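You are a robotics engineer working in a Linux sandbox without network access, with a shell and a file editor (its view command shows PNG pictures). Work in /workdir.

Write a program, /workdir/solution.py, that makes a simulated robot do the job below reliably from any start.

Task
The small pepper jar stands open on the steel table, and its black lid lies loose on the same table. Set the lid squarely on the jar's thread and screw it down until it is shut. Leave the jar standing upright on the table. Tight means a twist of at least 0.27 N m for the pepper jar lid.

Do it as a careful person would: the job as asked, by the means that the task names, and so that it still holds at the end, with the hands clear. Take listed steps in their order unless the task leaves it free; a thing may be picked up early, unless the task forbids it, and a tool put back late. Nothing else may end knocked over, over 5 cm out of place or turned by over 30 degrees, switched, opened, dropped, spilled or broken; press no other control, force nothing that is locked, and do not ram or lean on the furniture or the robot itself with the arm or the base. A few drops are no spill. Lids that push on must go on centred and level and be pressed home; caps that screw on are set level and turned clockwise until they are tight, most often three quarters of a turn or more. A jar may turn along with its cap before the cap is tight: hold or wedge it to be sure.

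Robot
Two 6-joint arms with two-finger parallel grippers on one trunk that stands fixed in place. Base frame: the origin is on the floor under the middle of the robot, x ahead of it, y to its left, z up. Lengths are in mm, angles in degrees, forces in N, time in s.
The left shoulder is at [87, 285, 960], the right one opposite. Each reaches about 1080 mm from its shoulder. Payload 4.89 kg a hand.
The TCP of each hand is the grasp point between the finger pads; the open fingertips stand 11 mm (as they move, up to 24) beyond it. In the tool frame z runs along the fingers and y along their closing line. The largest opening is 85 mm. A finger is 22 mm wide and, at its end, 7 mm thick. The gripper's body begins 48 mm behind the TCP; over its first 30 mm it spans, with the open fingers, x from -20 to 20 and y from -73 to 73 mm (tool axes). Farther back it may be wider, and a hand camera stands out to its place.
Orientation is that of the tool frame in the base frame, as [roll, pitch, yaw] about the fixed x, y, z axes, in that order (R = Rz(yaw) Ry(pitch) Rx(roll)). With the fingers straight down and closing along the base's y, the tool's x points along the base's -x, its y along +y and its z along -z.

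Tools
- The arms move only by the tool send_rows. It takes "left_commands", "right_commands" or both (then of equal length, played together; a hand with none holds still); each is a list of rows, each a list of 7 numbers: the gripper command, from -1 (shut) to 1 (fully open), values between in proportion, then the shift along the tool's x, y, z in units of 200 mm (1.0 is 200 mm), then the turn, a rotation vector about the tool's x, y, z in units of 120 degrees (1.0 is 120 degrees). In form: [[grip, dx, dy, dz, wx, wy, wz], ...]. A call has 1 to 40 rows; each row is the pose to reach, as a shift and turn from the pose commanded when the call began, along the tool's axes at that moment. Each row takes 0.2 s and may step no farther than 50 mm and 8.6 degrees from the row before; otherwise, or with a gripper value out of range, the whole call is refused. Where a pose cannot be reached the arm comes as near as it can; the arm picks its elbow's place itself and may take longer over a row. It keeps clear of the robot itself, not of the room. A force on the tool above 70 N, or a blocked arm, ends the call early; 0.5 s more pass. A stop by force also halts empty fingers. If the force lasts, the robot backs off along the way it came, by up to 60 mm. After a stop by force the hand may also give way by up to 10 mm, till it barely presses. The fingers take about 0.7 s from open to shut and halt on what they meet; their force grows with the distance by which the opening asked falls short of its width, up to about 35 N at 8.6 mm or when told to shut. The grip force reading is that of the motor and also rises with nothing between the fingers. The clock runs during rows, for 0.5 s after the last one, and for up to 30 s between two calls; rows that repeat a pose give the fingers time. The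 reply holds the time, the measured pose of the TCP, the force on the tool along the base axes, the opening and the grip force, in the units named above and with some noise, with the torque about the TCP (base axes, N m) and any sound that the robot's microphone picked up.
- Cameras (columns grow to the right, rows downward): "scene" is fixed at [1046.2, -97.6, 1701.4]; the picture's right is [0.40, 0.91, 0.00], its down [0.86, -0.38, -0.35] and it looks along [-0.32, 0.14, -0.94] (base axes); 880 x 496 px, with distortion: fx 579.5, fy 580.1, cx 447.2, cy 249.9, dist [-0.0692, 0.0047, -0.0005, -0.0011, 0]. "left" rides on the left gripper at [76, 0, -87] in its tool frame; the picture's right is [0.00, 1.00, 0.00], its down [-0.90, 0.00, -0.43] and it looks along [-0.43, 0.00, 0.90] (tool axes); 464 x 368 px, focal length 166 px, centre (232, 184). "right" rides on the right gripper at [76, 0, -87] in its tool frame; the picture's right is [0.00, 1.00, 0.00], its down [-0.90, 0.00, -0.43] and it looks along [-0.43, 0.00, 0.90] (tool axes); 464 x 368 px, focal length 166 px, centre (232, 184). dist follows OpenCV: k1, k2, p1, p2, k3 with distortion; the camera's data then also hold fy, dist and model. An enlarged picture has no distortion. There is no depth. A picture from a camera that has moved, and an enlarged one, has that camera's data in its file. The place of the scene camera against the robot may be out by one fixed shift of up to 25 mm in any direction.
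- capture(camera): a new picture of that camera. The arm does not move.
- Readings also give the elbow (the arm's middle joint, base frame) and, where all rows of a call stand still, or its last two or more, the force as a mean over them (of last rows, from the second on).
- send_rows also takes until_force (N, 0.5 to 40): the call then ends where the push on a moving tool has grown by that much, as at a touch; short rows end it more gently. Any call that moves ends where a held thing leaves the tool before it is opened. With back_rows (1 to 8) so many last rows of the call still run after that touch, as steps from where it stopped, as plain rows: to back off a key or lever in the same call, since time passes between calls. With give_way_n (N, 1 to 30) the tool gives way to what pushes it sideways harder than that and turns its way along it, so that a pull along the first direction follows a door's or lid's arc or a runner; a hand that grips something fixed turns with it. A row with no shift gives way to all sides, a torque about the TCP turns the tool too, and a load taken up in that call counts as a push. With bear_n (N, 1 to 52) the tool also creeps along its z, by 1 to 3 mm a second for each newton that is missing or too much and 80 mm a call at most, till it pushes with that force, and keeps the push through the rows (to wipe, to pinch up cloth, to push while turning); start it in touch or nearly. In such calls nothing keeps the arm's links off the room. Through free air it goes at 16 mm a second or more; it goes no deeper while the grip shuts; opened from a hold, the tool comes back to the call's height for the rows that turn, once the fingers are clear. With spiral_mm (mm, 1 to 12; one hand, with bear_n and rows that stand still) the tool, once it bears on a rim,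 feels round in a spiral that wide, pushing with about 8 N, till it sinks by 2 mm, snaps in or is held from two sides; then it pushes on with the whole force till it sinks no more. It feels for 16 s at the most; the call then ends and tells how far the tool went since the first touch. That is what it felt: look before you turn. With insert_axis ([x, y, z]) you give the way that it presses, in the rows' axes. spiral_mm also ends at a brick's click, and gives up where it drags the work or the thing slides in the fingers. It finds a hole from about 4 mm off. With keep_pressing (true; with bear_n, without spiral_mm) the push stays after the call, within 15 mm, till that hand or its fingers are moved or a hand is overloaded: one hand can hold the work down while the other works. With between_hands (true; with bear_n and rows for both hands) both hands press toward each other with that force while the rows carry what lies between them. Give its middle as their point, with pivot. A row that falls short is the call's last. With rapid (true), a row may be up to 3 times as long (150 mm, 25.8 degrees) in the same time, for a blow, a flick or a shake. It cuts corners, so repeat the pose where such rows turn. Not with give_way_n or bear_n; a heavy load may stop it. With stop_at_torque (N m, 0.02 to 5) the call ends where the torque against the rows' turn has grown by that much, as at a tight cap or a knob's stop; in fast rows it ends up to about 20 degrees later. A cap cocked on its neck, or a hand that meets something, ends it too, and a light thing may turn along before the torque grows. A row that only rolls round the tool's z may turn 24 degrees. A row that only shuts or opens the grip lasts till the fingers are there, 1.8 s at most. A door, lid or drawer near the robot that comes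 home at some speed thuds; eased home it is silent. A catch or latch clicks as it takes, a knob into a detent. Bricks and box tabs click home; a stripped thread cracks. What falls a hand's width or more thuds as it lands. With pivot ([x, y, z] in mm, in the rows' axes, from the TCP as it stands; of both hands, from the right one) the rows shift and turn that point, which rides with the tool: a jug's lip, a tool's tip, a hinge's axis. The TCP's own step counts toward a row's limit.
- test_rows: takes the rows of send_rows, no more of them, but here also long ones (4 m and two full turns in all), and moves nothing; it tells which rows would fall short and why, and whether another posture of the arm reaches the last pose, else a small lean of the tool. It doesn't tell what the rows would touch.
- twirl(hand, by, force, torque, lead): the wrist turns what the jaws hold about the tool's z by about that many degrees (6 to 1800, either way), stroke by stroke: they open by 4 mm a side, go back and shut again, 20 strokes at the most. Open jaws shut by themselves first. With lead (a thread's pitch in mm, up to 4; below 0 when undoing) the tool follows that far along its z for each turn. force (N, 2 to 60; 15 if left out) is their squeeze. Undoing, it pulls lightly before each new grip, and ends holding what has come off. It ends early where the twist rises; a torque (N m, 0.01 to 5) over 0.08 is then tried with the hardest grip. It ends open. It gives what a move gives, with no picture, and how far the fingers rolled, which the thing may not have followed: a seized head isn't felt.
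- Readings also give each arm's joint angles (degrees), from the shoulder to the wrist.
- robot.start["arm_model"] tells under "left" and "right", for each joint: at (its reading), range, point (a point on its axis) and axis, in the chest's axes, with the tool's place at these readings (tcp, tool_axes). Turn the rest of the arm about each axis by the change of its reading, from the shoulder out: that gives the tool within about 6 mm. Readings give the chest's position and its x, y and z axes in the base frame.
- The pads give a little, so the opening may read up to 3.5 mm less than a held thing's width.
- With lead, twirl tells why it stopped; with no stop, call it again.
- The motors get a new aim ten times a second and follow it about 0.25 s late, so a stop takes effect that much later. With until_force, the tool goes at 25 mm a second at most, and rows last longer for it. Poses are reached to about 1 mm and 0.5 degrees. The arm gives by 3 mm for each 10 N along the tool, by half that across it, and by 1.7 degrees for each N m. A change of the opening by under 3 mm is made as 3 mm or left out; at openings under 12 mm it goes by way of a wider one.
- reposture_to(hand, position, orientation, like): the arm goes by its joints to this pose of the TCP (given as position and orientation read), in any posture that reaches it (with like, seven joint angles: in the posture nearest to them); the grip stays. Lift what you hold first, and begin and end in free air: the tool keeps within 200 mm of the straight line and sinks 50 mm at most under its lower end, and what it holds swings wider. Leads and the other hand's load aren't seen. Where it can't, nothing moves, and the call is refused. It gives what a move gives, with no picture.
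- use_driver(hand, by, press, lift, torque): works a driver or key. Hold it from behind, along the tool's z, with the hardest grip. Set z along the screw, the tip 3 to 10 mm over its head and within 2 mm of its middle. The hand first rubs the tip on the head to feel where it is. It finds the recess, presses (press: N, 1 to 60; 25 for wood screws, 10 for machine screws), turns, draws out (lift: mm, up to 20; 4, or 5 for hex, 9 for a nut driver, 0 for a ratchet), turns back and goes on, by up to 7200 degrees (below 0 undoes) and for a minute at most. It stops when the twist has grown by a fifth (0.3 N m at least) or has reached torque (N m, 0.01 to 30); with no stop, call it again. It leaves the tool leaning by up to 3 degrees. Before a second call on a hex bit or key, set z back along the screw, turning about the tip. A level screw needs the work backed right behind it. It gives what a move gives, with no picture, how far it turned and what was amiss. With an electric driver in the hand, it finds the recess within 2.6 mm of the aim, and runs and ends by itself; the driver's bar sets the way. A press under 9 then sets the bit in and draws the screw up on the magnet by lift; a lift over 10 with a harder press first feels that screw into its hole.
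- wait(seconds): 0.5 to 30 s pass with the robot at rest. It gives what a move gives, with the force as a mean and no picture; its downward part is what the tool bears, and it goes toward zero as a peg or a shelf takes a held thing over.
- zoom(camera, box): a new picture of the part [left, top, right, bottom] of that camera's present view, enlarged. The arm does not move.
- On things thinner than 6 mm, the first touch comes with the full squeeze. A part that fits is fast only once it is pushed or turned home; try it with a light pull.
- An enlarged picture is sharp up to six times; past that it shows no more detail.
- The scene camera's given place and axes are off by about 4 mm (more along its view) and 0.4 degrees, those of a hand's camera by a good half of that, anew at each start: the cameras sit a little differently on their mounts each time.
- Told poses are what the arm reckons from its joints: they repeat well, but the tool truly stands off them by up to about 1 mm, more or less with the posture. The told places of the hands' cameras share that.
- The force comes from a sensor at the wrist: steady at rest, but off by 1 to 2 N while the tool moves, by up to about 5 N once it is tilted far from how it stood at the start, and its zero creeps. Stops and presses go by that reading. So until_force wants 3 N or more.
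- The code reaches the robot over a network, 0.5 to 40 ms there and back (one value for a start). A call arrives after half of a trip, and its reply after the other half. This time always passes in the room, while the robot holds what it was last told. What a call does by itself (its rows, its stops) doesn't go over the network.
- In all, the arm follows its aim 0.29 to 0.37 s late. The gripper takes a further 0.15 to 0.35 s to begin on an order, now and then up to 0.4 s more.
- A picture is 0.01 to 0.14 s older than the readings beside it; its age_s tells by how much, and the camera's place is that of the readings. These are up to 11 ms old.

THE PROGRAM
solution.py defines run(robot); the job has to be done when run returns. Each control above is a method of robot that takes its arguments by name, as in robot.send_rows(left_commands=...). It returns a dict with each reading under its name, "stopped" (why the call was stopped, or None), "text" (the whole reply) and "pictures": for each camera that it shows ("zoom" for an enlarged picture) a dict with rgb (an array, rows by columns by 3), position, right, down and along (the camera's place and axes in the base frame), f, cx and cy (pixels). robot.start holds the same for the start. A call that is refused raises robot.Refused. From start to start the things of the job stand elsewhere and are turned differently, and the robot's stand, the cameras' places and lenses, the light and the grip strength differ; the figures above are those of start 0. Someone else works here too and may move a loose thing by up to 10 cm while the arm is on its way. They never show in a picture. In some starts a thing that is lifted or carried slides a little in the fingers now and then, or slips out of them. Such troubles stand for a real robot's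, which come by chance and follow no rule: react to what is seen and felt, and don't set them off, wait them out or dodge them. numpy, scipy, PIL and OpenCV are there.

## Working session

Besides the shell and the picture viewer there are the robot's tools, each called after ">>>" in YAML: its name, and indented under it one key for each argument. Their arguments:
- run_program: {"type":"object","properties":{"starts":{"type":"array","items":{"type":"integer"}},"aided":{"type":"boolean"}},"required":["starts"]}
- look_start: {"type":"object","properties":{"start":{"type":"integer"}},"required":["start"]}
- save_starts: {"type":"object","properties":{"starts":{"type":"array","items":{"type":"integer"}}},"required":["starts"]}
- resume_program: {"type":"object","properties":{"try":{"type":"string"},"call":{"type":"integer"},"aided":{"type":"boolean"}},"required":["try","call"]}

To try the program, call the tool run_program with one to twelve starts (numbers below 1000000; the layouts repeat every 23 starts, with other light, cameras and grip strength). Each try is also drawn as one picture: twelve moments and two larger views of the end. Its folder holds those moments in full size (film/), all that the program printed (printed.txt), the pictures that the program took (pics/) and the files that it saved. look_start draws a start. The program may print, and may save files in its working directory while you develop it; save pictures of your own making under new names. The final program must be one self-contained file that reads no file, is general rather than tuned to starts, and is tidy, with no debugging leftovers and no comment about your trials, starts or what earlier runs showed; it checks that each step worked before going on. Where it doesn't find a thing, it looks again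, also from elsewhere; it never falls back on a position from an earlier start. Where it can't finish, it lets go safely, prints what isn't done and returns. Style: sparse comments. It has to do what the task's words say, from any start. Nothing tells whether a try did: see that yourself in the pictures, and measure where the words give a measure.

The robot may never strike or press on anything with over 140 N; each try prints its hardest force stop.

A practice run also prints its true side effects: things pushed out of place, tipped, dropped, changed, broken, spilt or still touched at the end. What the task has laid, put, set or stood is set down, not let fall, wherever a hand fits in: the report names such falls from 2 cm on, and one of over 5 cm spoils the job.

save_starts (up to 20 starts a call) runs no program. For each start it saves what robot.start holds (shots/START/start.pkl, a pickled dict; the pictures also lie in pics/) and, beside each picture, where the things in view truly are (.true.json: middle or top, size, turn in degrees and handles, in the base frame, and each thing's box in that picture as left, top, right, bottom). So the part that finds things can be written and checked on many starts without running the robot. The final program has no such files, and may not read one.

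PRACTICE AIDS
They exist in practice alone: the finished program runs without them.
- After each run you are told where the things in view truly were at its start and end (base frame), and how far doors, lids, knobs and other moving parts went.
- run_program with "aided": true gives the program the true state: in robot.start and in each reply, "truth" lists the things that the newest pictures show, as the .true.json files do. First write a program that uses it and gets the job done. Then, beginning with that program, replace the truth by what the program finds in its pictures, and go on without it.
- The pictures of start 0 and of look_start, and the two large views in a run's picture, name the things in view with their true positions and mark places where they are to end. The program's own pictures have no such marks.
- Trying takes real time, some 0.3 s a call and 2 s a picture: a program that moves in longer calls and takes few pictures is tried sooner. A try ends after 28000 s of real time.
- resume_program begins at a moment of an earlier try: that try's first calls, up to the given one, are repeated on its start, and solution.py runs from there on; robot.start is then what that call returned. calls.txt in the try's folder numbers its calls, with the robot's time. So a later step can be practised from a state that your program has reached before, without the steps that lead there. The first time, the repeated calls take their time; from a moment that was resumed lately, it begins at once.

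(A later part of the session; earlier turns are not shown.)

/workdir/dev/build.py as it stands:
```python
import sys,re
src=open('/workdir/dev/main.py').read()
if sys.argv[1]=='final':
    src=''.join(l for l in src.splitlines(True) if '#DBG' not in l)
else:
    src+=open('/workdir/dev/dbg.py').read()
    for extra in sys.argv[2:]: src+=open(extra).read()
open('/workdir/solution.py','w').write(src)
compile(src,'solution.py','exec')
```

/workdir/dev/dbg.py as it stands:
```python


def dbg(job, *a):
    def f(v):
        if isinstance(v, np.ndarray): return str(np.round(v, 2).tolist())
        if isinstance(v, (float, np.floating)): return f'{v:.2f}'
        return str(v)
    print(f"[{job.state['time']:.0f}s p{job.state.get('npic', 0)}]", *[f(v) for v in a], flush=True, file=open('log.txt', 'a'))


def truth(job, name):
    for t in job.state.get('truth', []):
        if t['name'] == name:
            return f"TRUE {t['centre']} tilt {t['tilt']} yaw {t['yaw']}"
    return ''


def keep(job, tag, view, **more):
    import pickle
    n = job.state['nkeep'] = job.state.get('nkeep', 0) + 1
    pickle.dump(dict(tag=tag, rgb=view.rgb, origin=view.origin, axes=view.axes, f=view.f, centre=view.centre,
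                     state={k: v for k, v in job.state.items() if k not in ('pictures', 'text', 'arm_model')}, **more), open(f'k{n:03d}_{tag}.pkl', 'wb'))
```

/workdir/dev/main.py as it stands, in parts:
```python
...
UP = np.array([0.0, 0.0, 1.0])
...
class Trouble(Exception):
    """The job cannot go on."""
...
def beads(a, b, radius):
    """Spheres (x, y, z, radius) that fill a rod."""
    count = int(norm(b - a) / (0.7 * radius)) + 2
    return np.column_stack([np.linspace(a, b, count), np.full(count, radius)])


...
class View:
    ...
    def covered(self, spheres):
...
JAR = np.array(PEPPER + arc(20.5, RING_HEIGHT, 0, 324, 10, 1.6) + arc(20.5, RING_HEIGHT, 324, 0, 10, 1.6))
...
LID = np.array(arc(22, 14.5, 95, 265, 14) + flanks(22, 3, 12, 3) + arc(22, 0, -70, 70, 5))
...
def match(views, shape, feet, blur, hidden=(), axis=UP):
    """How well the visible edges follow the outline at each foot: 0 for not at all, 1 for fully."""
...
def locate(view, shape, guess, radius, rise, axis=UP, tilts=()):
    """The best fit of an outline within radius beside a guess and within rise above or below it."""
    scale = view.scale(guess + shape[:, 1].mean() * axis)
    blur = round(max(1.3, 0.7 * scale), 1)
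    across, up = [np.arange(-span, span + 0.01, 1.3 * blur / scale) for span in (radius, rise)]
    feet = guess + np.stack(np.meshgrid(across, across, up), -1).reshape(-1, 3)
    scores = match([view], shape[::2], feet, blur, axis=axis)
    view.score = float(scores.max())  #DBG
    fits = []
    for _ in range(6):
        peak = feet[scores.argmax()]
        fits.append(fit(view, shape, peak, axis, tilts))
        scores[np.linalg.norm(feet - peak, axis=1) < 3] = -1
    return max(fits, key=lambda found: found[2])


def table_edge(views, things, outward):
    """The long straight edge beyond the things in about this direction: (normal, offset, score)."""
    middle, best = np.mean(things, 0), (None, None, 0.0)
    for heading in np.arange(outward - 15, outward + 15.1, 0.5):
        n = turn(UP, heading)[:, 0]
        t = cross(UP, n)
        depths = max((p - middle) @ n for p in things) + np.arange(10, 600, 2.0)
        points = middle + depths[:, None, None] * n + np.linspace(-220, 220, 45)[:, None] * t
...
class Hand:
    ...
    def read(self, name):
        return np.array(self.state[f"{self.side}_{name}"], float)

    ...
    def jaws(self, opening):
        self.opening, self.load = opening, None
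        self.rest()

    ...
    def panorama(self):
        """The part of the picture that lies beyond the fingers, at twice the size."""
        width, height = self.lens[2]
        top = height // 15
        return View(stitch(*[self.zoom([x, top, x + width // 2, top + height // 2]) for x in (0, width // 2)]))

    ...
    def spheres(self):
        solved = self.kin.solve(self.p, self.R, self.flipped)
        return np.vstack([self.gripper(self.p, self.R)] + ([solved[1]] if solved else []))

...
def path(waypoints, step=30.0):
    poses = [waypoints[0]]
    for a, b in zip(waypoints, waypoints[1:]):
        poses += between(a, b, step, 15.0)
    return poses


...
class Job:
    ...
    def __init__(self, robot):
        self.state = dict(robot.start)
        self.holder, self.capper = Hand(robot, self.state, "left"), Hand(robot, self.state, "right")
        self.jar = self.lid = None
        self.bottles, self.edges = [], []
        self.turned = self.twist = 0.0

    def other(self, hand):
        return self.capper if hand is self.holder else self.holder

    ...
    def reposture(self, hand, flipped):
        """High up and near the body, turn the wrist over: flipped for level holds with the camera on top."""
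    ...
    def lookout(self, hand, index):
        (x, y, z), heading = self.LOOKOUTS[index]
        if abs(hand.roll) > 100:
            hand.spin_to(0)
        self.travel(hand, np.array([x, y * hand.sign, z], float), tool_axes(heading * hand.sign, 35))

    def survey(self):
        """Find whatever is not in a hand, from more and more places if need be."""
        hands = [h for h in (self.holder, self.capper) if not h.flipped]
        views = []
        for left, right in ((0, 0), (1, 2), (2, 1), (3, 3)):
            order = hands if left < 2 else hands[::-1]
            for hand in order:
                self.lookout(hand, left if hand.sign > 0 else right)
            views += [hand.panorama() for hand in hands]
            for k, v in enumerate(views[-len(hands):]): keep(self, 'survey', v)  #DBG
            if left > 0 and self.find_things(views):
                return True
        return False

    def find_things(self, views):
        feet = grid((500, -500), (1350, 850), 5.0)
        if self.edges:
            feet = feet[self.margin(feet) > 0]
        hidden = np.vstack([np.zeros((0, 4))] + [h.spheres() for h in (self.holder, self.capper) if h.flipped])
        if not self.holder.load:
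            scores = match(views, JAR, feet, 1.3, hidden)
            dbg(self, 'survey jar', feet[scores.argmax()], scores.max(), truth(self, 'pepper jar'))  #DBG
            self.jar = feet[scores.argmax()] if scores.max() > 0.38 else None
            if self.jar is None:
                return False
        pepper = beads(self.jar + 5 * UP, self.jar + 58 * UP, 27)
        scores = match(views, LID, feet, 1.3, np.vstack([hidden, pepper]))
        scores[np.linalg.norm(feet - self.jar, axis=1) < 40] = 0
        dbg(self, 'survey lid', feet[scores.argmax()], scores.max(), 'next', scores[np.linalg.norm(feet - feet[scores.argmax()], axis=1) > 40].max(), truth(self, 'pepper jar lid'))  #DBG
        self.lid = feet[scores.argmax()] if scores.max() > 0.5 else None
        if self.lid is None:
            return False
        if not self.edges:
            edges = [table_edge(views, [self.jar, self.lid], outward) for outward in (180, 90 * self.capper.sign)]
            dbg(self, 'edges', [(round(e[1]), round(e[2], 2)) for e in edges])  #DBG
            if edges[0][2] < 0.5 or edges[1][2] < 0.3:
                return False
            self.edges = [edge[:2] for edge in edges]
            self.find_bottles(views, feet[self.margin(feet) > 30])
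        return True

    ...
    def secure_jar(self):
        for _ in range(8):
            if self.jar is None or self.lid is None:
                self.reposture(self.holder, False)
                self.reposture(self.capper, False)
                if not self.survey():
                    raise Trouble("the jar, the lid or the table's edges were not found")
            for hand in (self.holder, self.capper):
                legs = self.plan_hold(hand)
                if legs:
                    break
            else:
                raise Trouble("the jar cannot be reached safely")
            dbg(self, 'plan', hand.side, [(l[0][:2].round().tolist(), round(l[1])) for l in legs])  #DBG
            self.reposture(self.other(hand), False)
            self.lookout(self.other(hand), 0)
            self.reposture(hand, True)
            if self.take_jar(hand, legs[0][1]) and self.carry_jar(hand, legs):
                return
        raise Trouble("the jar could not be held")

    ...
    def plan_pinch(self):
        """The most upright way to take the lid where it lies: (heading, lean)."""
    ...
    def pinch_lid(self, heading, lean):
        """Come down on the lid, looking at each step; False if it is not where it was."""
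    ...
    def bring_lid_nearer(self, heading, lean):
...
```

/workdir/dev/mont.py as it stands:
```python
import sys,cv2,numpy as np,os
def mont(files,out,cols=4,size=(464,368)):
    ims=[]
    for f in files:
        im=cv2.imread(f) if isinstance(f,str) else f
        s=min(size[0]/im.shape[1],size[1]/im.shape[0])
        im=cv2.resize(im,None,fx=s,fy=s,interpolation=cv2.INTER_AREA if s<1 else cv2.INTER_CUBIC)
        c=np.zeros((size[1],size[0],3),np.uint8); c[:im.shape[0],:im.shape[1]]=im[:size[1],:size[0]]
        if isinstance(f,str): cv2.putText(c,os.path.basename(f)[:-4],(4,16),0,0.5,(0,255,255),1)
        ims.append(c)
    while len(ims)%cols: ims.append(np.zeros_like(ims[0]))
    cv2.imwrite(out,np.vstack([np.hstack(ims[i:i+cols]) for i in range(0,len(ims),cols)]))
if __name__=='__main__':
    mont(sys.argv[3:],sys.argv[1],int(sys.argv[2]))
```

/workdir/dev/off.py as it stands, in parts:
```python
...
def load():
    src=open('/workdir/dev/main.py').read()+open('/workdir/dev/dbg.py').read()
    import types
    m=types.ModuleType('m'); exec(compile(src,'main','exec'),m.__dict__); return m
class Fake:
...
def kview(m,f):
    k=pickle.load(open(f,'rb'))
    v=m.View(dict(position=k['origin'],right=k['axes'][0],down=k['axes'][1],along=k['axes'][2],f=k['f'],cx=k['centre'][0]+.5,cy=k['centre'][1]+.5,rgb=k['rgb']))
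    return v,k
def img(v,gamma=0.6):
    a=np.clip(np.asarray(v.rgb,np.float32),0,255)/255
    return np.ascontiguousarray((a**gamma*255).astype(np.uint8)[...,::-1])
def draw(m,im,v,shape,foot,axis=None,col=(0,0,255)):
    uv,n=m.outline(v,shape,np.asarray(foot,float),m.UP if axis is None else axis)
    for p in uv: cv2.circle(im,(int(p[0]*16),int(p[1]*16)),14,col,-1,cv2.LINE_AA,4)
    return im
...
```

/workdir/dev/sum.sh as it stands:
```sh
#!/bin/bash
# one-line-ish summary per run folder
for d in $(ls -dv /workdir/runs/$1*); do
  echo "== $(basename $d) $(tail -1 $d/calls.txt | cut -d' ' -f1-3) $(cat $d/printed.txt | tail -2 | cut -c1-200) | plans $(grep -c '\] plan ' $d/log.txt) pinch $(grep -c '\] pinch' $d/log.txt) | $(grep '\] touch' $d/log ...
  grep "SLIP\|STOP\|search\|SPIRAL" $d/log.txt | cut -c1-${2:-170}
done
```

```bash
cd /workdir; sed -n '/FAULT/,$p' runs/016_start11/log.txt | cut -c1-200 | head -50; echo ......; sed -n '/FAULT/,$p' runs/016_start14/log.txt | cut -c1-200 | head -50
```

```text
[120s p20] FAULT drop [788.5, 84.1, 870.1]
[124s p20] SLIPPED right None [788.4, 84.1, 895.7] 0.0  TRUE [776.0, 99.0, 777.0] tilt 0 yaw 71.0
[128s p21] mouth 0.31 ring [-0.7, 0.04, 2.97] 1.00
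[134s p25] survey lid [650.0, 80.0, 720.0] 0.63 next 0.54 
[141s p25] plan left [([777.0, 99.0], -24), ([793.0, 59.0], -16), ([810.0, 20.0], -8)]
[145s p26] see jar [777.91, 97.01, 721.21] 0.96 1.00 TRUE [776.0, 99.0, 777.0] tilt 0 yaw 71.0
[148s p27] see jar [777.61, 97.24, 722.2] 0.97 1.00 TRUE [776.0, 99.0, 777.0] tilt 0 yaw 71.0
[150s p28] see jar [776.82, 97.98, 722.5] 0.96 1.00 TRUE [776.0, 99.0, 777.0] tilt 0 yaw 71.0
[152s p29] see jar [776.07, 98.45, 722.83] 0.98 1.00 TRUE [776.0, 99.0, 777.0] tilt 0 yaw 71.0
[157s p29] grip jar 51.3 35.1 [2.1, 0.2, 2.3] TRUE [776.0, 99.0, 777.0] tilt 0 yaw 71.0
[162s p29] carried [805.4, 20.2, 781.6] 51.3 TRUE [810.0, 20.0, 783.0] tilt 1 yaw 87.0
[164s p29] down [805.7, 20.4, 776.1] TRUE [811.0, 20.0, 777.0] tilt 0 yaw 87.0
[166s p30] see jar [809.92, 19.31, 722.66] 0.97 1.00 TRUE [810.0, 20.0, 777.0] tilt 0 yaw 87.0
[170s p30] grip jar 51.3 36.0 [2.3, -0.5, 2.5] TRUE [810.0, 20.0, 777.0] tilt 0 yaw 86.0
[179s p31] neck [810.75, 19.09, 719.77] 0.68 0.94 TRUE [810.0, 19.0, 777.0] tilt 0 yaw 86.0
[182s p32] neck [810.92, 18.78, 719.98] 0.64 0.80 TRUE [810.0, 19.0, 777.0] tilt 0 yaw 86.0
[182s p32] axis [810.82, 18.93, 720.0] bias [1.32, 0.49, -1.14]
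[182s p33] mouth 0.25 ring [-0.4, -0.3, 2.44] 1.00
[190s p33] plan left [([811.0, 19.0], -28), ([811.0, 19.0], -18), ([811.0, 19.0], -8)]
[196s p34] see jar [812.37, 16.81, 720.8] 0.95 1.00 TRUE [810.0, 19.0, 777.0] tilt 0 yaw 86.0
[199s p35] see jar [811.4, 17.61, 722.25] 0.97 1.00 TRUE [810.0, 19.0, 777.0] tilt 0 yaw 86.0
[201s p36] see jar [810.57, 18.05, 722.5] 0.96 1.00 TRUE [810.0, 19.0, 777.0] tilt 0 yaw 86.0
[203s p37] see jar [810.13, 18.61, 722.57] 0.97 1.00 TRUE [810.0, 19.0, 777.0] tilt 0 yaw 86.0
[208s p37] grip jar 51.3 35.7 [1.8, 0.5, 2.5] TRUE [810.0, 18.0, 777.0] tilt 0 yaw 86.0
[212s p37] carried [805.7, 19.2, 782.3] 51.3 TRUE [811.0, 18.0, 783.0] tilt 1 yaw 105.0
[214s p37] down [805.8, 19.3, 776.0] TRUE [812.0, 18.0, 777.0] tilt 1 yaw 105.0
[216s p38] see jar [811.21, 18.11, 722.49] 0.97 1.00 TRUE [811.0, 19.0, 777.0] tilt 0 yaw 105.0
[223s p38] grip jar 51.3 35.6 [1.6, -0.3, 2.2] TRUE [811.0, 18.0, 777.0] tilt 0 yaw 105.0
[232s p39] neck [812.7, 17.9, 719.89] 0.69 0.91 TRUE [812.0, 19.0, 777.0] tilt 0 yaw 105.0
[236s p40] neck [812.34, 18.07, 720.09] 0.65 0.82 TRUE [812.0, 18.0, 777.0] tilt 0 yaw 105.0
[236s p40] axis [812.53, 18.0, 720.0] bias [1.19, 0.64, -1.16]
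[236s p41] mouth 0.23 ring [-0.31, -0.02, 2.73] 1.00
[243s p41] plan left [([813.0, 18.0], -28), ([813.0, 18.0], -18), ([813.0, 18.0], -8)]
[250s p42] see jar [813.62, 16.14, 721.15] 0.95 1.00 TRUE [812.0, 18.0, 777.0] tilt 0 yaw 105.0
[252s p43] see jar [813.15, 16.96, 722.32] 0.97 1.00 TRUE [812.0, 18.0, 777.0] tilt 0 yaw 105.0
[254s p44] see jar [812.23, 17.33, 722.43] 0.96 1.00 TRUE [812.0, 18.0, 777.0] tilt 0 yaw 105.0
[256s p45] see jar [811.63, 17.85, 722.81] 0.97 1.00 TRUE [812.0, 18.0, 777.0] tilt 0 yaw 105.0
[264s p45] grip jar 50.5 36.3 [1.3, 1.0, 5.4] TRUE [812.0, 18.0, 777.0] tilt 0 yaw 105.0
[269s p45] carried [807.6, 18.6, 781.5] 50.5 TRUE [814.0, 18.0, 782.0] tilt 0 yaw 125.0
[270s p45] down [808.1, 18.9, 776.6] TRUE [814.0, 18.0, 777.0] tilt 0 yaw 125.0
[272s p46] see jar [813.84, 17.79, 722.69] 0.97 1.00 TRUE [814.0, 18.0, 777.0] tilt 0 yaw 125.0
[276s p46] grip jar 50.2 36.0 [2.1, 0.3, 2.5] TRUE [814.0, 18.0, 777.0] tilt 0 yaw 125.0
[285s p47] neck [813.98, 17.2, 719.77] 0.69 0.90 TRUE [814.0, 18.0, 777.0] tilt 0 yaw 125.0
[289s p48] neck [814.27, 17.48, 720.2] 0.64 0.80 TRUE [814.0, 18.0, 777.0] tilt 0 yaw 125.0
[289s p48] axis [814.14, 17.33, 720.0] bias [1.1, 0.46, -1.17]
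[289s p49] mouth 0.22 ring [-0.32, 0.06, 2.86] 1.00
[296s p49] plan left [([814.0, 17.0], -28), ([814.0, 17.0], -18), ([814.0, 17.0], -8)]
[302s p50] see jar [815.92, 15.52, 720.85] 0.95 1.00 TRUE [814.0, 18.0, 777.0] tilt 0 yaw 125.0
[305s p51] see jar [814.82, 16.37, 722.19] 0.97 1.00 TRUE [814.0, 18.0, 777.0] tilt 0 yaw 125.0
[307s p52] see jar [814.27, 16.45, 722.36] 0.96 1.00 TRUE [814.0, 18.0, 777.0] tilt 0 yaw 125.0
......
[119s p21] FAULT askew [-0.0, -0.42, 112.57] TRUE [788.0, 75.0, 841.0] tilt 0 yaw -1.0
[123s p22] mouth 0.24 ring [1.77, -0.36, -1.02] 1.00
[127s p23] see lid [852.73, -63.4, 716.27] 0.22 0.26 TRUE [1036.0, 28.0, 728.0] tilt 180 yaw -82.0
[128s p24] search near [724.56, 21.85, 720.0] 0.72
```

View /workdir/runs/016_start11/film.png

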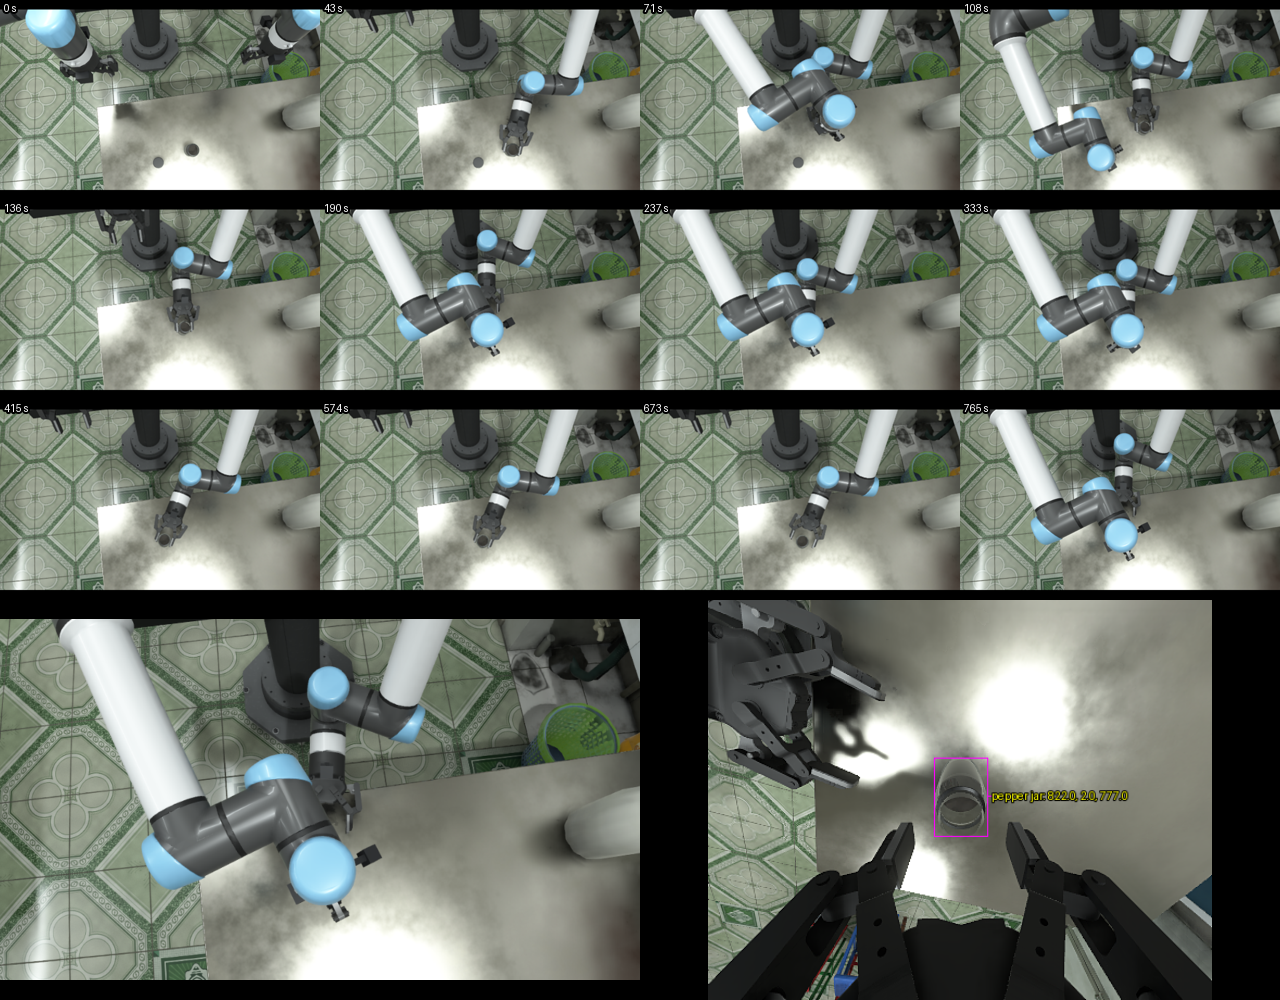

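```bash
cd /workdir; ls runs/016_start14/*.pkl | tail -4; cat > /tmp/v.py <<'E'
import sys; sys.path.insert(0,'/workdir/dev')
from off import *
m=load()
ims=[]
for f,i,pt in [(sorted(glob.glob('/workdir/runs/016_start14/*wide.pkl'))[0],14,[724.56,21.85,720]),(sorted(glob.glob('/workdir/runs/016_start11/*survey.pkl'))[5],11,[650,80,720])]:
    v,k=kview(m,f); j=m.Job(Fake(i)); j.state.update(k['state']); j.holder.opening=0
    im=img(v); mask=v.covered(j.holder.spheres())
    cs,_=cv2.findContours(mask.astype(np.uint8),cv2.RETR_LIST,cv2.CHAIN_APPROX_NONE); cv2.drawContours(im,cs,-1,(0,255,0),1)
    draw(m,im,v,m.LID,pt); ims.append(im)
cv2.imwrite('/tmp/o.png',np.hstack(ims))
E
python3 /tmp/v.py
```

```text
runs/016_start14/k015_lid.pkl
runs/016_start14/k016_inhand.pkl
runs/016_start14/k017_lid.pkl
runs/016_start14/k018_wide.pkl
```

View /tmp/o.png

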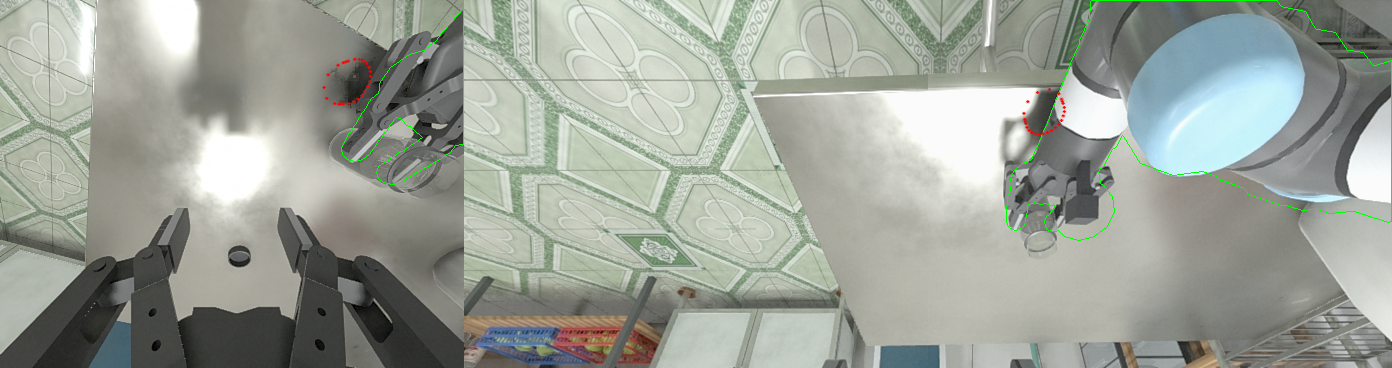

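```bash
cd /workdir; cp dev/main.py dev/main_v3.py; python3 - <<'E'
s=open('dev/main.py').read()
def rep(a,b,n=1):
    global s
    assert s.count(a)==n,(a,s.count(a))
    s=s.replace(a,b)
rep('''        """Find whatever is not in a hand, from more and more places if need be."""
        hands = [h for h in (self.holder, self.capper) if not h.flipped]
        views = []
        for left, right in ((0, 0), (1, 2), (2, 1), (3, 3)):
            order = hands if left < 2 else hands[::-1]
            for hand in order:
                self.lookout(hand, left if hand.sign > 0 else right)
            views += [hand.panorama() for hand in hands]
            for k, v in enumerate(views[-len(hands):]): keep(self, 'survey', v)  #DBG
            if left > 0 and self.find_things(views):
                return True
        return False
''','''        """Find the things on the table with both hands' cameras, from more and more places if need be."""
        hands, views = [self.holder, self.capper], []
        for hand in hands[::-1]:
            self.reposture(hand, False)
        for left, right in ((0, 0), (1, 2), (2, 1), (3, 3)):
            for hand in hands if left < 2 else hands[::-1]:
                self.lookout(hand, left if hand.sign > 0 else right)
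            views += [hand.panorama() for hand in hands]
            for k, v in enumerate(views[-len(hands):]): keep(self, 'survey', v)  #DBG
            if left > 0 and self.find_things(views):
                return
        missing = "jar" if self.jar is None else "lid" if self.lid is None else "table's edge"
        raise Trouble(f"the {missing} was not found")
''')
rep('''        hidden = np.vstack([np.zeros((0, 4))] + [h.spheres() for h in (self.holder, self.capper) if h.flipped])
        if not self.holder.load:
            scores = match(views, JAR, feet, 1.3, hidden)
            dbg(self, 'survey jar', feet[scores.argmax()], scores.max(), truth(self, 'pepper jar'))  #DBG
            self.jar = feet[scores.argmax()] if scores.max() > 0.38 else None
            if self.jar is None:
                return False
        pepper = beads(self.jar + 5 * UP, self.jar + 58 * UP, 27)
        scores = match(views, LID, feet, 1.3, np.vstack([hidden, pepper]))
''','''        scores = match(views, JAR, feet, 1.3)
        dbg(self, 'survey jar', feet[scores.argmax()], scores.max(), truth(self, 'pepper jar'))  #DBG
        self.jar = feet[scores.argmax()] if scores.max() > 0.38 else None
        if self.jar is None:
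            return False
        scores = match(views, LID, feet, 1.3, beads(self.jar + 5 * UP, self.jar + 58 * UP, 27))
''')
rep('''                self.reposture(self.holder, False)
                self.reposture(self.capper, False)
                if not self.survey():
                    raise Trouble("the jar, the lid or the table's edges were not found")
''','''                self.survey()
''')
rep('''        for _ in range(8):
            if self.lid is None and not self.survey():
                return False
            hand.jaws(66)
            plan = self.plan_pinch()
            if plan is None:
                return False
            if self.pinch_lid(*plan):
                if plan[1] == 0:
                    return True
                self.bring_lid_nearer(*plan)
        raise Trouble("the lid could not be picked up")
''','''        for _ in range(6):
            hand.jaws(66)
            plan = None if self.lid is None else self.plan_pinch()
            if plan is None:
                break
            if self.pinch_lid(*plan):
                if plan[1] == 0:
                    return True
                self.bring_lid_nearer(*plan)
        self.lid, self.misses = None, self.misses + 1
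        if self.misses > 3:
            raise Trouble("the lid could not be picked up")
        return False
''')
rep('''        self.turned = self.twist = 0.0

    def other''','''        self.turned = self.twist = 0.0
        self.misses = 0

    def other''')
open('dev/main.py','w').write(s)
E
python3 dev/build.py dbg; for s in 4 7 2 8 9 12 15 20; do echo "== $s"; sed -n '/FAULT\|plan right/,$p' runs/016_start$s/log.txt | grep -v "screw\|neck\|mouth" | cut -c1-150 | head -9; done
```

```text
== 4
[9s p8] FAULT jar [950.0, 65.0, 720.0]
[9s p8] plan left [([950.0, 65.0], -7), ([880.0, 52.0], -7), ([810.0, 40.0], -7)]
[29s p9] see jar [951.69, 55.6, 728.54] 0.08 0.00 TRUE [887.0, 137.0, 777.0] tilt 0 yaw -126.0
[31s p10] search near [890.0, 135.0, 720.0] 0.78
[31s p10] plan left [([890.0, 135.0], -9), ([840.0, 108.0], -7), ([790.0, 80.0], -5)]
[34s p11] see jar [894.8, 133.49, 716.02] 0.98 1.00 TRUE [887.0, 137.0, 777.0] tilt 0 yaw -126.0
[37s p12] see jar [894.4, 133.98, 717.18] 0.98 1.00 TRUE [887.0, 137.0, 777.0] tilt 0 yaw -126.0
[39s p13] see jar [893.91, 134.27, 717.09] 0.98 1.00 TRUE [887.0, 137.0, 777.0] tilt 0 yaw -126.0
[41s p14] see jar [893.35, 134.62, 717.27] 0.98 1.00 TRUE [887.0, 137.0, 777.0] tilt 0 yaw -126.0
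== 7
[11s p8] FAULT jar [785.0, 205.0, 720.0]
[11s p8] plan left [([785.0, 205.0], -17), ([758.0, 182.0], -9), ([730.0, 160.0], -1)]
[30s p9] see jar [784.24, 181.71, 715.91] 0.27 0.19 TRUE [857.0, 141.0, 777.0] tilt 0 yaw 174.0
[32s p10] search near [870.0, 137.5, 720.0] 0.74
[32s p10] plan left [([870.0, 138.0], -19), ([830.0, 109.0], -12), ([790.0, 80.0], -5)]
[36s p11] see jar [859.35, 142.47, 723.2] 0.98 1.00 TRUE [857.0, 141.0, 777.0] tilt 0 yaw 174.0
[38s p12] see jar [858.73, 142.6, 724.32] 0.98 1.00 TRUE [857.0, 141.0, 777.0] tilt 0 yaw 174.0
[40s p13] see jar [858.18, 143.12, 724.61] 0.98 1.00 TRUE [857.0, 141.0, 777.0] tilt 0 yaw 174.0
[42s p14] see jar [857.5, 143.33, 724.35] 0.97 1.00 TRUE [857.0, 141.0, 777.0] tilt 0 yaw 174.0
== 2
[72s p16] FAULT lid [890.0, -50.0, 720.0]
[78s p17] see lid [905.89, -51.01, 725.38] 0.12 0.09 TRUE [950.0, -120.0, 728.0] tilt 0 yaw 0.0
[80s p18] search near [950.0, -120.0, 720.0] 0.97
[83s p19] see lid [948.75, -120.05, 721.62] 0.90 0.83 TRUE [950.0, -120.0, 728.0] tilt 0 yaw 0.0
[86s p20] see lid [950.14, -119.96, 719.47] 0.91 0.96 TRUE [950.0, -120.0, 728.0] tilt 0 yaw 0.0
[93s p20] pinch 18.63 10 [947.9, -121.1, 745.0] 43.5 39.7 TRUE [950.0, -120.0, 728.0] tilt 0 yaw 0.0
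[99s p20] put lid [908.2, -160.8, 745.0] 43.5 TRUE [911.0, -160.0, 728.0] tilt 0 yaw 0.0
[106s p21] see lid [910.75, -159.43, 719.1] 0.86 0.88 TRUE [911.0, -160.0, 728.0] tilt 0 yaw 0.0
[108s p22] see lid [910.54, -160.29, 719.34] 0.77 0.89 TRUE [911.0, -160.0, 728.0] tilt 0 yaw 0.0
== 8
[111s p20] FAULT drop [792.6, 29.3, 758.0]
[115s p20] SLIPPED right None [792.5, 29.1, 782.9] 0.0 TRUE [793.0, 29.0, 728.0] tilt 0 yaw -1.0 TRUE [733.0, 159.0, 777.0] tilt 0 yaw 57.0
[125s p25] survey lid [795.0, 30.0, 720.0] 0.93 next 0.57 TRUE [793.0, 29.0, 728.0] tilt 0 yaw -1.0
[131s p26] see lid [792.66, 29.08, 719.21] 0.87 0.89 TRUE [793.0, 29.0, 728.0] tilt 0 yaw -1.0
[134s p27] see lid [792.45, 29.26, 719.46] 0.87 0.80 TRUE [793.0, 29.0, 728.0] tilt 0 yaw -1.0
[140s p27] pinch 31.47 0 [792.4, 29.5, 744.3] 43.7 35.8 TRUE [793.0, 30.0, 728.0] tilt 0 yaw -1.0
[145s p27] route right 2 16.52 [732.66, 159.37, 870.5]
[150s p28] in hand [0.04, 0.11, 24.68] [-0.0, 0.0, -1.0] 0.74 0.96 world [732.29, 159.08, 846.32] TRUE [733.0, 159.0, 854.0] tilt 1 yaw -1.0
[156s p28] above [0.64, 0.01, 117.62] TRUE [734.0, 159.0, 846.0] tilt 0 yaw -1.0 TRUE [733.0, 159.0, 777.0] tilt 0 yaw 57.0
== 9
[116s p20] FAULT drop [818.7, -13.6, 869.9]
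[120s p20] SLIPPED right None [818.6, -13.6, 895.3] 0.0 TRUE [821.0, -16.0, 728.0] tilt 0 yaw -4.0 TRUE [788.0, 76.0, 777.0] tilt 0 yaw -19.0
[130s p25] survey lid [820.0, -15.0, 720.0] 0.95 next 0.66 TRUE [821.0, -16.0, 728.0] tilt 0 yaw -4.0
[136s p26] see lid [821.27, -16.31, 718.79] 0.83 0.90 TRUE [821.0, -16.0, 728.0] tilt 0 yaw -4.0
[138s p27] see lid [820.94, -16.21, 719.44] 0.82 0.90 TRUE [821.0, -16.0, 728.0] tilt 0 yaw -4.0
[145s p27] pinch 88.06 0 [821.1, -15.6, 744.2] 43.6 21.8 TRUE [822.0, -16.0, 728.0] tilt 0 yaw -4.0
[149s p27] route right 0 16.50 [788.15, 76.83, 870.5]
[151s p28] in hand [0.21, 0.12, 24.56] [-0.01, 0.0, -1.0] 0.66 0.88 world [787.73, 76.48, 846.24] TRUE [788.0, 76.0, 855.0] tilt 0 yaw -12.0
[154s p28] above [-0.18, -0.34, 118.24] TRUE [788.0, 76.0, 847.0] tilt 0 yaw -12.0 TRUE [788.0, 76.0, 777.0] tilt 0 yaw -19.0
== 12
[42s p12] FAULT drop [769.9, -15.6, 782.3]
[47s p12] SLIPPED left None [724.9, -19.5, 781.4] 0.0 TRUE [900.0, -20.0, 728.0] tilt 0 yaw 0.0 TRUE [778.0, -19.0, 777.0] tilt 0 yaw 106.0
[47s p12] carried [724.9, -19.5, 781.4] 0.0 TRUE [778.0, -19.0, 777.0] tilt 0 yaw 106.0
[47s p12] down [724.9, -19.5, 781.4] TRUE [778.0, -19.0, 777.0] tilt 0 yaw 106.0
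[49s p13] see jar [748.8, -11.94, 712.62] 0.38 0.30 TRUE [778.0, -19.0, 777.0] tilt 0 yaw 106.0
[54s p13] plan left [([730.0, -21.0], -33), ([730.0, -20.0], -23), ([730.0, -20.0], -13)]
[57s p14] see jar [752.82, -9.73, 709.74] 0.33 0.45 TRUE [778.0, -19.0, 777.0] tilt 0 yaw 106.0
[59s p15] search near [777.27, -20.64, 720.0] 0.69
[59s p15] plan left [([777.0, -21.0], -32), ([754.0, -20.0], -22), ([730.0, -20.0], -13)]
== 15
[124s p21] FAULT cocked True TRUE [788.0, 80.0, 834.0] tilt 7 yaw -1.0
[127s p22] on jar lid [-0.1, -0.09, 104.39] 0.65 0.79 0.89 TRUE [788.0, 79.0, 832.0] tilt 0 yaw -1.0
[160s p23] on jar lid [-0.72, 0.04, 101.73] 0.23 0.74 0.88 TRUE [788.0, 80.0, 829.0] tilt 0 yaw 95.0
[167s p24] see jar [793.8, 77.85, 719.99] 0.99 1.00 TRUE [788.0, 80.0, 777.0] tilt 0 yaw -162.0
== 20
[10s p8] plan right [([825.0, 115.0], 35), ([808.0, 98.0], 25), ([790.0, 80.0], 14)]
[29s p9] see jar [834.57, 117.01, 717.78] 0.98 1.00 TRUE [830.0, 118.0, 777.0] tilt 0 yaw -29.0
[32s p10] see jar [832.95, 116.3, 719.34] 0.97 1.00 TRUE [830.0, 118.0, 777.0] tilt 0 yaw -29.0
[34s p11] see jar [832.41, 115.97, 719.43] 0.97 1.00 TRUE [830.0, 118.0, 777.0] tilt 0 yaw -29.0
[36s p12] see jar [831.58, 115.67, 719.33] 0.97 1.00 TRUE [830.0, 118.0, 777.0] tilt 0 yaw -29.0
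[44s p12] grip jar 51.3 28.0 [-0.1, -2.2, 0.8] TRUE [832.0, 116.0, 777.0] tilt 0 yaw -31.0
[49s p12] carried [784.5, 78.6, 782.0] 51.3 TRUE [790.0, 80.0, 783.0] tilt 0 yaw -51.0
[51s p12] down [784.9, 78.5, 776.0] TRUE [790.0, 80.0, 777.0] tilt 0 yaw -51.0
[53s p13] see jar [791.06, 77.89, 718.98] 0.97 1.00 TRUE [790.0, 80.0, 777.0] tilt 0 yaw -51.0
```

>>> run_program:
  starts: [3001,3002,3003,3004,3005,3006,3007,3008,3009,3010,3011,3012]

```text
start 3001: the program ran to its end; ended at 161 s after 94 calls; force stops 0; side effects: none; picture: runs/017_start3001/film.png
truly, at the start (base frame, mm): pepper jar middle [866.0, 117.0, 777.0], turned 46.0 degrees; rice wine bottle middle [782.0, 592.0, 870.0], turned 0.0 degrees; pepper jar lid middle [900.0, -20.0, 728.0], turned 0.0 degrees
truly, at the end (base frame, mm): pepper jar middle [772.0, 100.0, 777.0], turned 62.0 degrees; pepper jar lid middle [772.0, 100.0, 829.0], turned 97.0 degrees

start 3002: the program ran to its end; ended at 168 s after 103 calls; force stops 0; side effects: none; picture: runs/017_start3002/film.png
truly, at the start (base frame, mm): pepper jar middle [824.0, -16.0, 777.0], turned 96.0 degrees; rice wine bottle middle [911.0, 446.0, 870.0], turned 0.0 degrees; rice wine bottle middle [925.0, 618.0, 890.0], turned 0.0 degrees
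truly, at the end (base frame, mm): pepper jar middle [727.0, -20.0, 777.0], turned 112.0 degrees; pepper jar lid middle [727.0, -20.0, 829.0], turned 99.0 degrees

start 3003: the program ran to its end; ended at 177 s after 105 calls; force stops 0; side effects: none; picture: runs/017_start3003/film.png
truly, at the start (base frame, mm): pepper jar middle [795.0, 407.0, 777.0], turned 166.0 degrees; rice wine bottle middle [832.0, 533.0, 870.0], turned 0.0 degrees
truly, at the end (base frame, mm): pepper jar middle [743.0, 120.0, 777.0], turned 103.0 degrees; pepper jar lid middle [743.0, 120.0, 829.0], turned 88.0 degrees; rice wine bottle middle [832.0, 533.0, 870.0], turned 0.0 degrees

start 3004: the program ran to its end; ended at 171 s after 101 calls; force stops 0; side effects: none; picture: runs/017_start3004/film.png
truly, at the start (base frame, mm): pepper jar middle [781.0, 78.0, 777.0], turned 115.0 degrees; rice wine bottle middle [880.0, 446.0, 870.0], turned 0.0 degrees; rice wine bottle middle [894.0, 618.0, 890.0], turned 0.0 degrees
truly, at the end (base frame, mm): pepper jar middle [783.0, 79.0, 777.0], turned 131.0 degrees; pepper jar lid middle [783.0, 79.0, 829.0], turned 95.0 degrees; rice wine bottle middle [880.0, 446.0, 870.0], turned 0.0 degrees

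start 3005: the program ran to its end; ended at 170 s after 104 calls; force stops 0; side effects: none; picture: runs/017_start3005/film.png
truly, at the start (base frame, mm): pepper jar middle [890.0, 87.0, 777.0], turned -155.0 degrees; rice wine bottle middle [832.0, 377.0, 870.0], turned 0.0 degrees; rice wine bottle middle [846.0, 549.0, 890.0], turned 0.0 degrees; pepper jar lid middle [950.0, -20.0, 728.0], turned 0.0 degrees
truly, at the end (base frame, mm): pepper jar middle [792.0, 78.0, 777.0], turned -155.0 degrees; pepper jar lid middle [792.0, 78.0, 829.0], turned 95.0 degrees; rice wine bottle middle [832.0, 377.0, 870.0], turned 0.0 degrees

start 3006: the program ran to its end; ended at 169 s after 100 calls; force stops 0; side effects: none; picture: runs/017_start3006/film.png
truly, at the start (base frame, mm): pepper jar middle [831.0, 327.0, 777.0], turned -98.0 degrees; rice wine bottle middle [782.0, 485.0, 870.0], turned 0.0 degrees; rice wine bottle middle [796.0, 657.0, 890.0], turned 0.0 degrees; pepper jar lid middle [900.0, -70.0, 728.0], turned 0.0 degrees
truly, at the end (base frame, mm): pepper jar middle [689.0, 199.0, 777.0], turned -142.0 degrees; pepper jar lid middle [689.0, 199.0, 829.0], turned 93.0 degrees; rice wine bottle middle [782.0, 485.0, 870.0], turned 0.0 degrees

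start 3007: the program ran to its end; ended at 178 s after 105 calls; force stops 0; side effects: none; picture: runs/017_start3007/film.png
truly, at the start (base frame, mm): pepper jar middle [709.0, 202.0, 777.0], turned 107.0 degrees; rice wine bottle middle [782.0, 631.0, 870.0], turned 0.0 degrees
truly, at the end (base frame, mm): pepper jar middle [691.0, 198.0, 777.0], turned 125.0 degrees; pepper jar lid middle [691.0, 198.0, 829.0], turned 96.0 degrees

start 3008: the program ran to its end; ended at 154 s after 88 calls; force stops 0; side effects: none; picture: runs/017_start3008/film.png
truly, at the start (base frame, mm): pepper jar middle [920.0, 358.0, 777.0], turned 167.0 degrees; rice wine bottle middle [782.0, 452.0, 870.0], turned 0.0 degrees; rice wine bottle middle [796.0, 624.0, 890.0], turned 0.0 degrees
truly, at the end (base frame, mm): pepper jar middle [731.0, 159.0, 777.0], turned 115.0 degrees; pepper jar lid middle [731.0, 159.0, 829.0], turned 100.0 degrees; rice wine bottle middle [782.0, 452.0, 870.0], turned 0.0 degrees

start 3009: the program ran to its end; ended at 158 s after 93 calls; force stops 0; side effects: none; picture: runs/017_start3009/film.png
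truly, at the start (base frame, mm): pepper jar middle [995.0, 22.0, 777.0], turned 103.0 degrees; rice wine bottle middle [785.0, 346.0, 870.0], turned 0.0 degrees; rice wine bottle middle [799.0, 518.0, 890.0], turned 0.0 degrees
truly, at the end (base frame, mm): pepper jar middle [847.0, -20.0, 777.0], turned 92.0 degrees; pepper jar lid middle [847.0, -20.0, 829.0], turned 96.0 degrees; rice wine bottle middle [785.0, 346.0, 870.0], turned 0.0 degrees

start 3010: the program ran to its end; ended at 174 s after 102 calls; force stops 0; side effects: none; picture: runs/017_start3010/film.png
truly, at the start (base frame, mm): pepper jar middle [830.0, 118.0, 777.0], turned -29.0 degrees; rice wine bottle middle [795.0, 396.0, 870.0], turned 0.0 degrees; rice wine bottle middle [809.0, 568.0, 890.0], turned 0.0 degrees
truly, at the end (base frame, mm): pepper jar middle [790.0, 82.0, 777.0], turned -12.0 degrees; pepper jar lid middle [790.0, 82.0, 829.0], turned 96.0 degrees; rice wine bottle middle [795.0, 396.0, 870.0], turned 0.0 degrees

start 3011: the program ran to its end; ended at 163 s after 96 calls; force stops 0; side effects: none; picture: runs/017_start3011/film.png
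truly, at the start (base frame, mm): pepper jar middle [991.0, 140.0, 777.0], turned -90.0 degrees; rice wine bottle middle [946.0, 446.0, 870.0], turned 0.0 degrees
truly, at the end (base frame, mm): pepper jar middle [789.0, 80.0, 777.0], turned -79.0 degrees; pepper jar lid middle [789.0, 80.0, 829.0], turned 96.0 degrees; rice wine bottle middle [946.0, 446.0, 870.0], turned 0.0 degrees

start 3012: the program ran to its end; ended at 172 s after 101 calls; force stops 0; side effects: none; picture: runs/017_start3012/film.png
truly, at the start (base frame, mm): pepper jar middle [905.0, -103.0, 777.0], turned -21.0 degrees
truly, at the end (base frame, mm): pepper jar middle [848.0, -18.0, 777.0], turned 4.0 degrees; pepper jar lid middle [848.0, -18.0, 829.0], turned 99.0 degrees; rice wine bottle middle [985.0, 346.0, 870.0], turned 0.0 degrees
```

```bash
cd /workdir; dev/sum.sh 017 | cut -c1-220
```

```text
== 017_start3001 94 160.7 s  | plans 1 pinch 2 | [0.66, 0.08, 103.77]  | 265.20 0.49 | [-0.73, -0.03, 101.54] 0.54 0.71 0.89  | [-1.52, 0.06, 19.13] [0.01, 
== 017_start3002 103 168.2 s  | plans 1 pinch 2 | [-0.15, 0.03, 104.74]  | 261.60 0.46 | [-0.36, 0.06, 101.59] 0.58 0.79 0.87  | [-0.65, -0.22, 23.36] [-0.0, 
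== 017_start3003 105 177.1 s  | plans 1 pinch 2 | [-0.06, -0.16, 104.74]  | 273.10 0.49 | [-0.75, -0.04, 101.57] 0.48 0.74 0.89  | [-0.25, 0.03, 23.66] [0.0, 
== 017_start3004 101 170.5 s  | plans 1 pinch 2 | [0.16, -0.43, 104.05]  | 265.10 0.47 | [-0.58, 0.02, 101.59] 0.11 0.71 0.85  | [-0.54, 0.1, 23.55] [0.02, 
== 017_start3005 104 169.5 s  | plans 1 pinch 2 | [0.41, 0.36, 104.0]  | 265.10 0.50 | [-0.62, 0.02, 101.65] 0.09 0.75 0.84  | [-0.88, 0.1, 24.1] [0.01, 
== 017_start3006 100 169.2 s  | plans 1 pinch 2 | [-0.09, -0.34, 104.03]  | 265.20 0.52 | [-0.52, -0.08, 101.52] 0.35 0.78 0.86  | [-0.89, 0.02, 21.87] [0.01, 
== 017_start3007 105 178.4 s  | plans 1 pinch 2 | [-0.26, 0.04, 104.37]  | 264.90 0.48 | [-0.58, 0.01, 101.51] 0.53 0.73 0.82  | [-0.13, 0.01, 23.13] [0.0, 
== 017_start3008 88 154.0 s  | plans 1 pinch 1 | [0.12, -0.24, 104.24]  | 261.30 0.45 | [-0.53, -0.05, 101.55] 0.19 0.69 0.83  | [-0.68, -0.51, 23.86] [0.01, 
== 017_start3009 93 157.5 s  | plans 1 pinch 2 | [-0.18, 0.07, 104.66]  | 261.50 0.45 | [-0.43, -0.03, 101.54] 0.55 0.77 0.89  | [-0.1, -0.3, 22.74] [0.0, 
== 017_start3010 102 174.5 s  | plans 1 pinch 2 | [-0.13, -0.3, 104.25]  | 264.90 0.51 | [-0.82, 0.06, 101.69] 0.41 0.75 0.93  | [0.07, 0.33, 24.25] [0.01, 
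== 017_start3011 96 163.2 s  | plans 1 pinch 2 | [-0.46, -0.03, 104.12]  | 264.80 0.49 | [-0.61, 0.02, 101.51] 0.28 0.73 0.87  | [-0.36, 0.21, 24.08] [0.0, 
== 017_start3012 101 172.1 s  | plans 1 pinch 2 | [0.12, -0.27, 104.75]  | 261.20 0.46 | [-0.19, -0.06, 101.49] 0.75 0.74 0.87  | [-0.32, 0.11, 23.65] [0.0, 
```

```bash
cd /workdir; cat /tmp/g.py; python3 /tmp/g.py 017
```

```text
import sys,re; sys.path.insert(0,'/workdir/dev')
from off import *
for d in sorted(glob.glob('runs/'+sys.argv[1]+'*')):
    st=int(d.split('start')[1]); lay=layout(st)
    t=open(d+'/log.txt').read()
    j=eval(re.search(r'survey jar (\[.*?\])',t).group(1)); l=eval(re.search(r'survey lid (\[.*?\])',t).group(1))
    sj=[eval(x) for x in re.findall(r'see jar (\[.*?\])',t)]; sl=[eval(x) for x in re.findall(r'see lid (\[.*?\])',t)]
    L=lay.get(('pepper jar lid',15.0))
    ih=re.findall(r'in hand (\[.*?\]) (\[.*?\])',t)
    print(st, 'jar',(j[:2]-lay[('pepper jar',113.0)]).round(), 'lid',l[:2],None if L is None else (l[:2]-L).round(), np.round(np.array(sl[0][:2])-l[:2]), 'force',re.search(r'grip jar \S+ (\S+)',t).group(1), ih)
3001 jar [-1. -2.] lid [895.0, -20.0] None [ 2. -1.] force 37.0 [('[-1.52, 0.06, 19.13]', '[0.01, 0.0, -1.0]')]
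3002 jar [1. 1.] lid [900.0, -20.0] None [-0. -1.] force 34.4 [('[-0.65, -0.22, 23.36]', '[-0.0, -0.0, -1.0]')]
3003 jar [5. 3.] lid [950.0, -70.0] None [ 0. -0.] force 30.8 [('[-0.25, 0.03, 23.66]', '[0.0, 0.0, -1.0]')]
3004 jar [4. 2.] lid [950.0, -15.0] None [ 1. -5.] force 37.2 [('[-0.54, 0.1, 23.55]', '[0.02, -0.0, -1.0]')]
3005 jar [ 5. -2.] lid [950.0, -20.0] [0. 0.] [-0. -1.] force 34.1 [('[-0.88, 0.1, 24.1]', '[0.01, -0.0, -1.0]')]
3006 jar [-1.  8.] lid [900.0, -65.0] [0. 5.] [-2. -5.] force 29.9 [('[-0.89, 0.02, 21.87]', '[0.01, 0.0, -1.0]')]
3007 jar [-4.  3.] lid [895.0, -15.0] None [ 3. -6.] force 43.3 [('[-0.13, 0.01, 23.13]', '[0.0, -0.0, -1.0]')]
3008 jar [5. 2.] lid [900.0, -120.0] [0. 0.] [-1. -1.] force 36.2 [('[-0.68, -0.51, 23.86]', '[0.01, 0.0, -1.0]')]
3009 jar [0. 3.] lid [995.0, -115.0] None [ 6. -5.] force 23.9 [('[-0.1, -0.3, 22.74]', '[0.0, 0.0, -1.0]')]
3010 jar [10.  2.] lid [940.0, -65.0] [-10.   5.] [12. -5.] force 30.3 [('[0.07, 0.33, 24.25]', '[0.01, 0.0, -1.0]')]
3011 jar [-1.  0.] lid [945.0, -20.0] None [6. 0.] force 21.3 [('[-0.36, 0.21, 24.08]', '[0.0, 0.0, -1.0]')]
3012 jar [-5.  3.] lid [995.0, -115.0] None [ 4. -5.] force 36.0 [('[-0.32, 0.11, 23.65]', '[0.0, -0.0, -1.0]')]
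```

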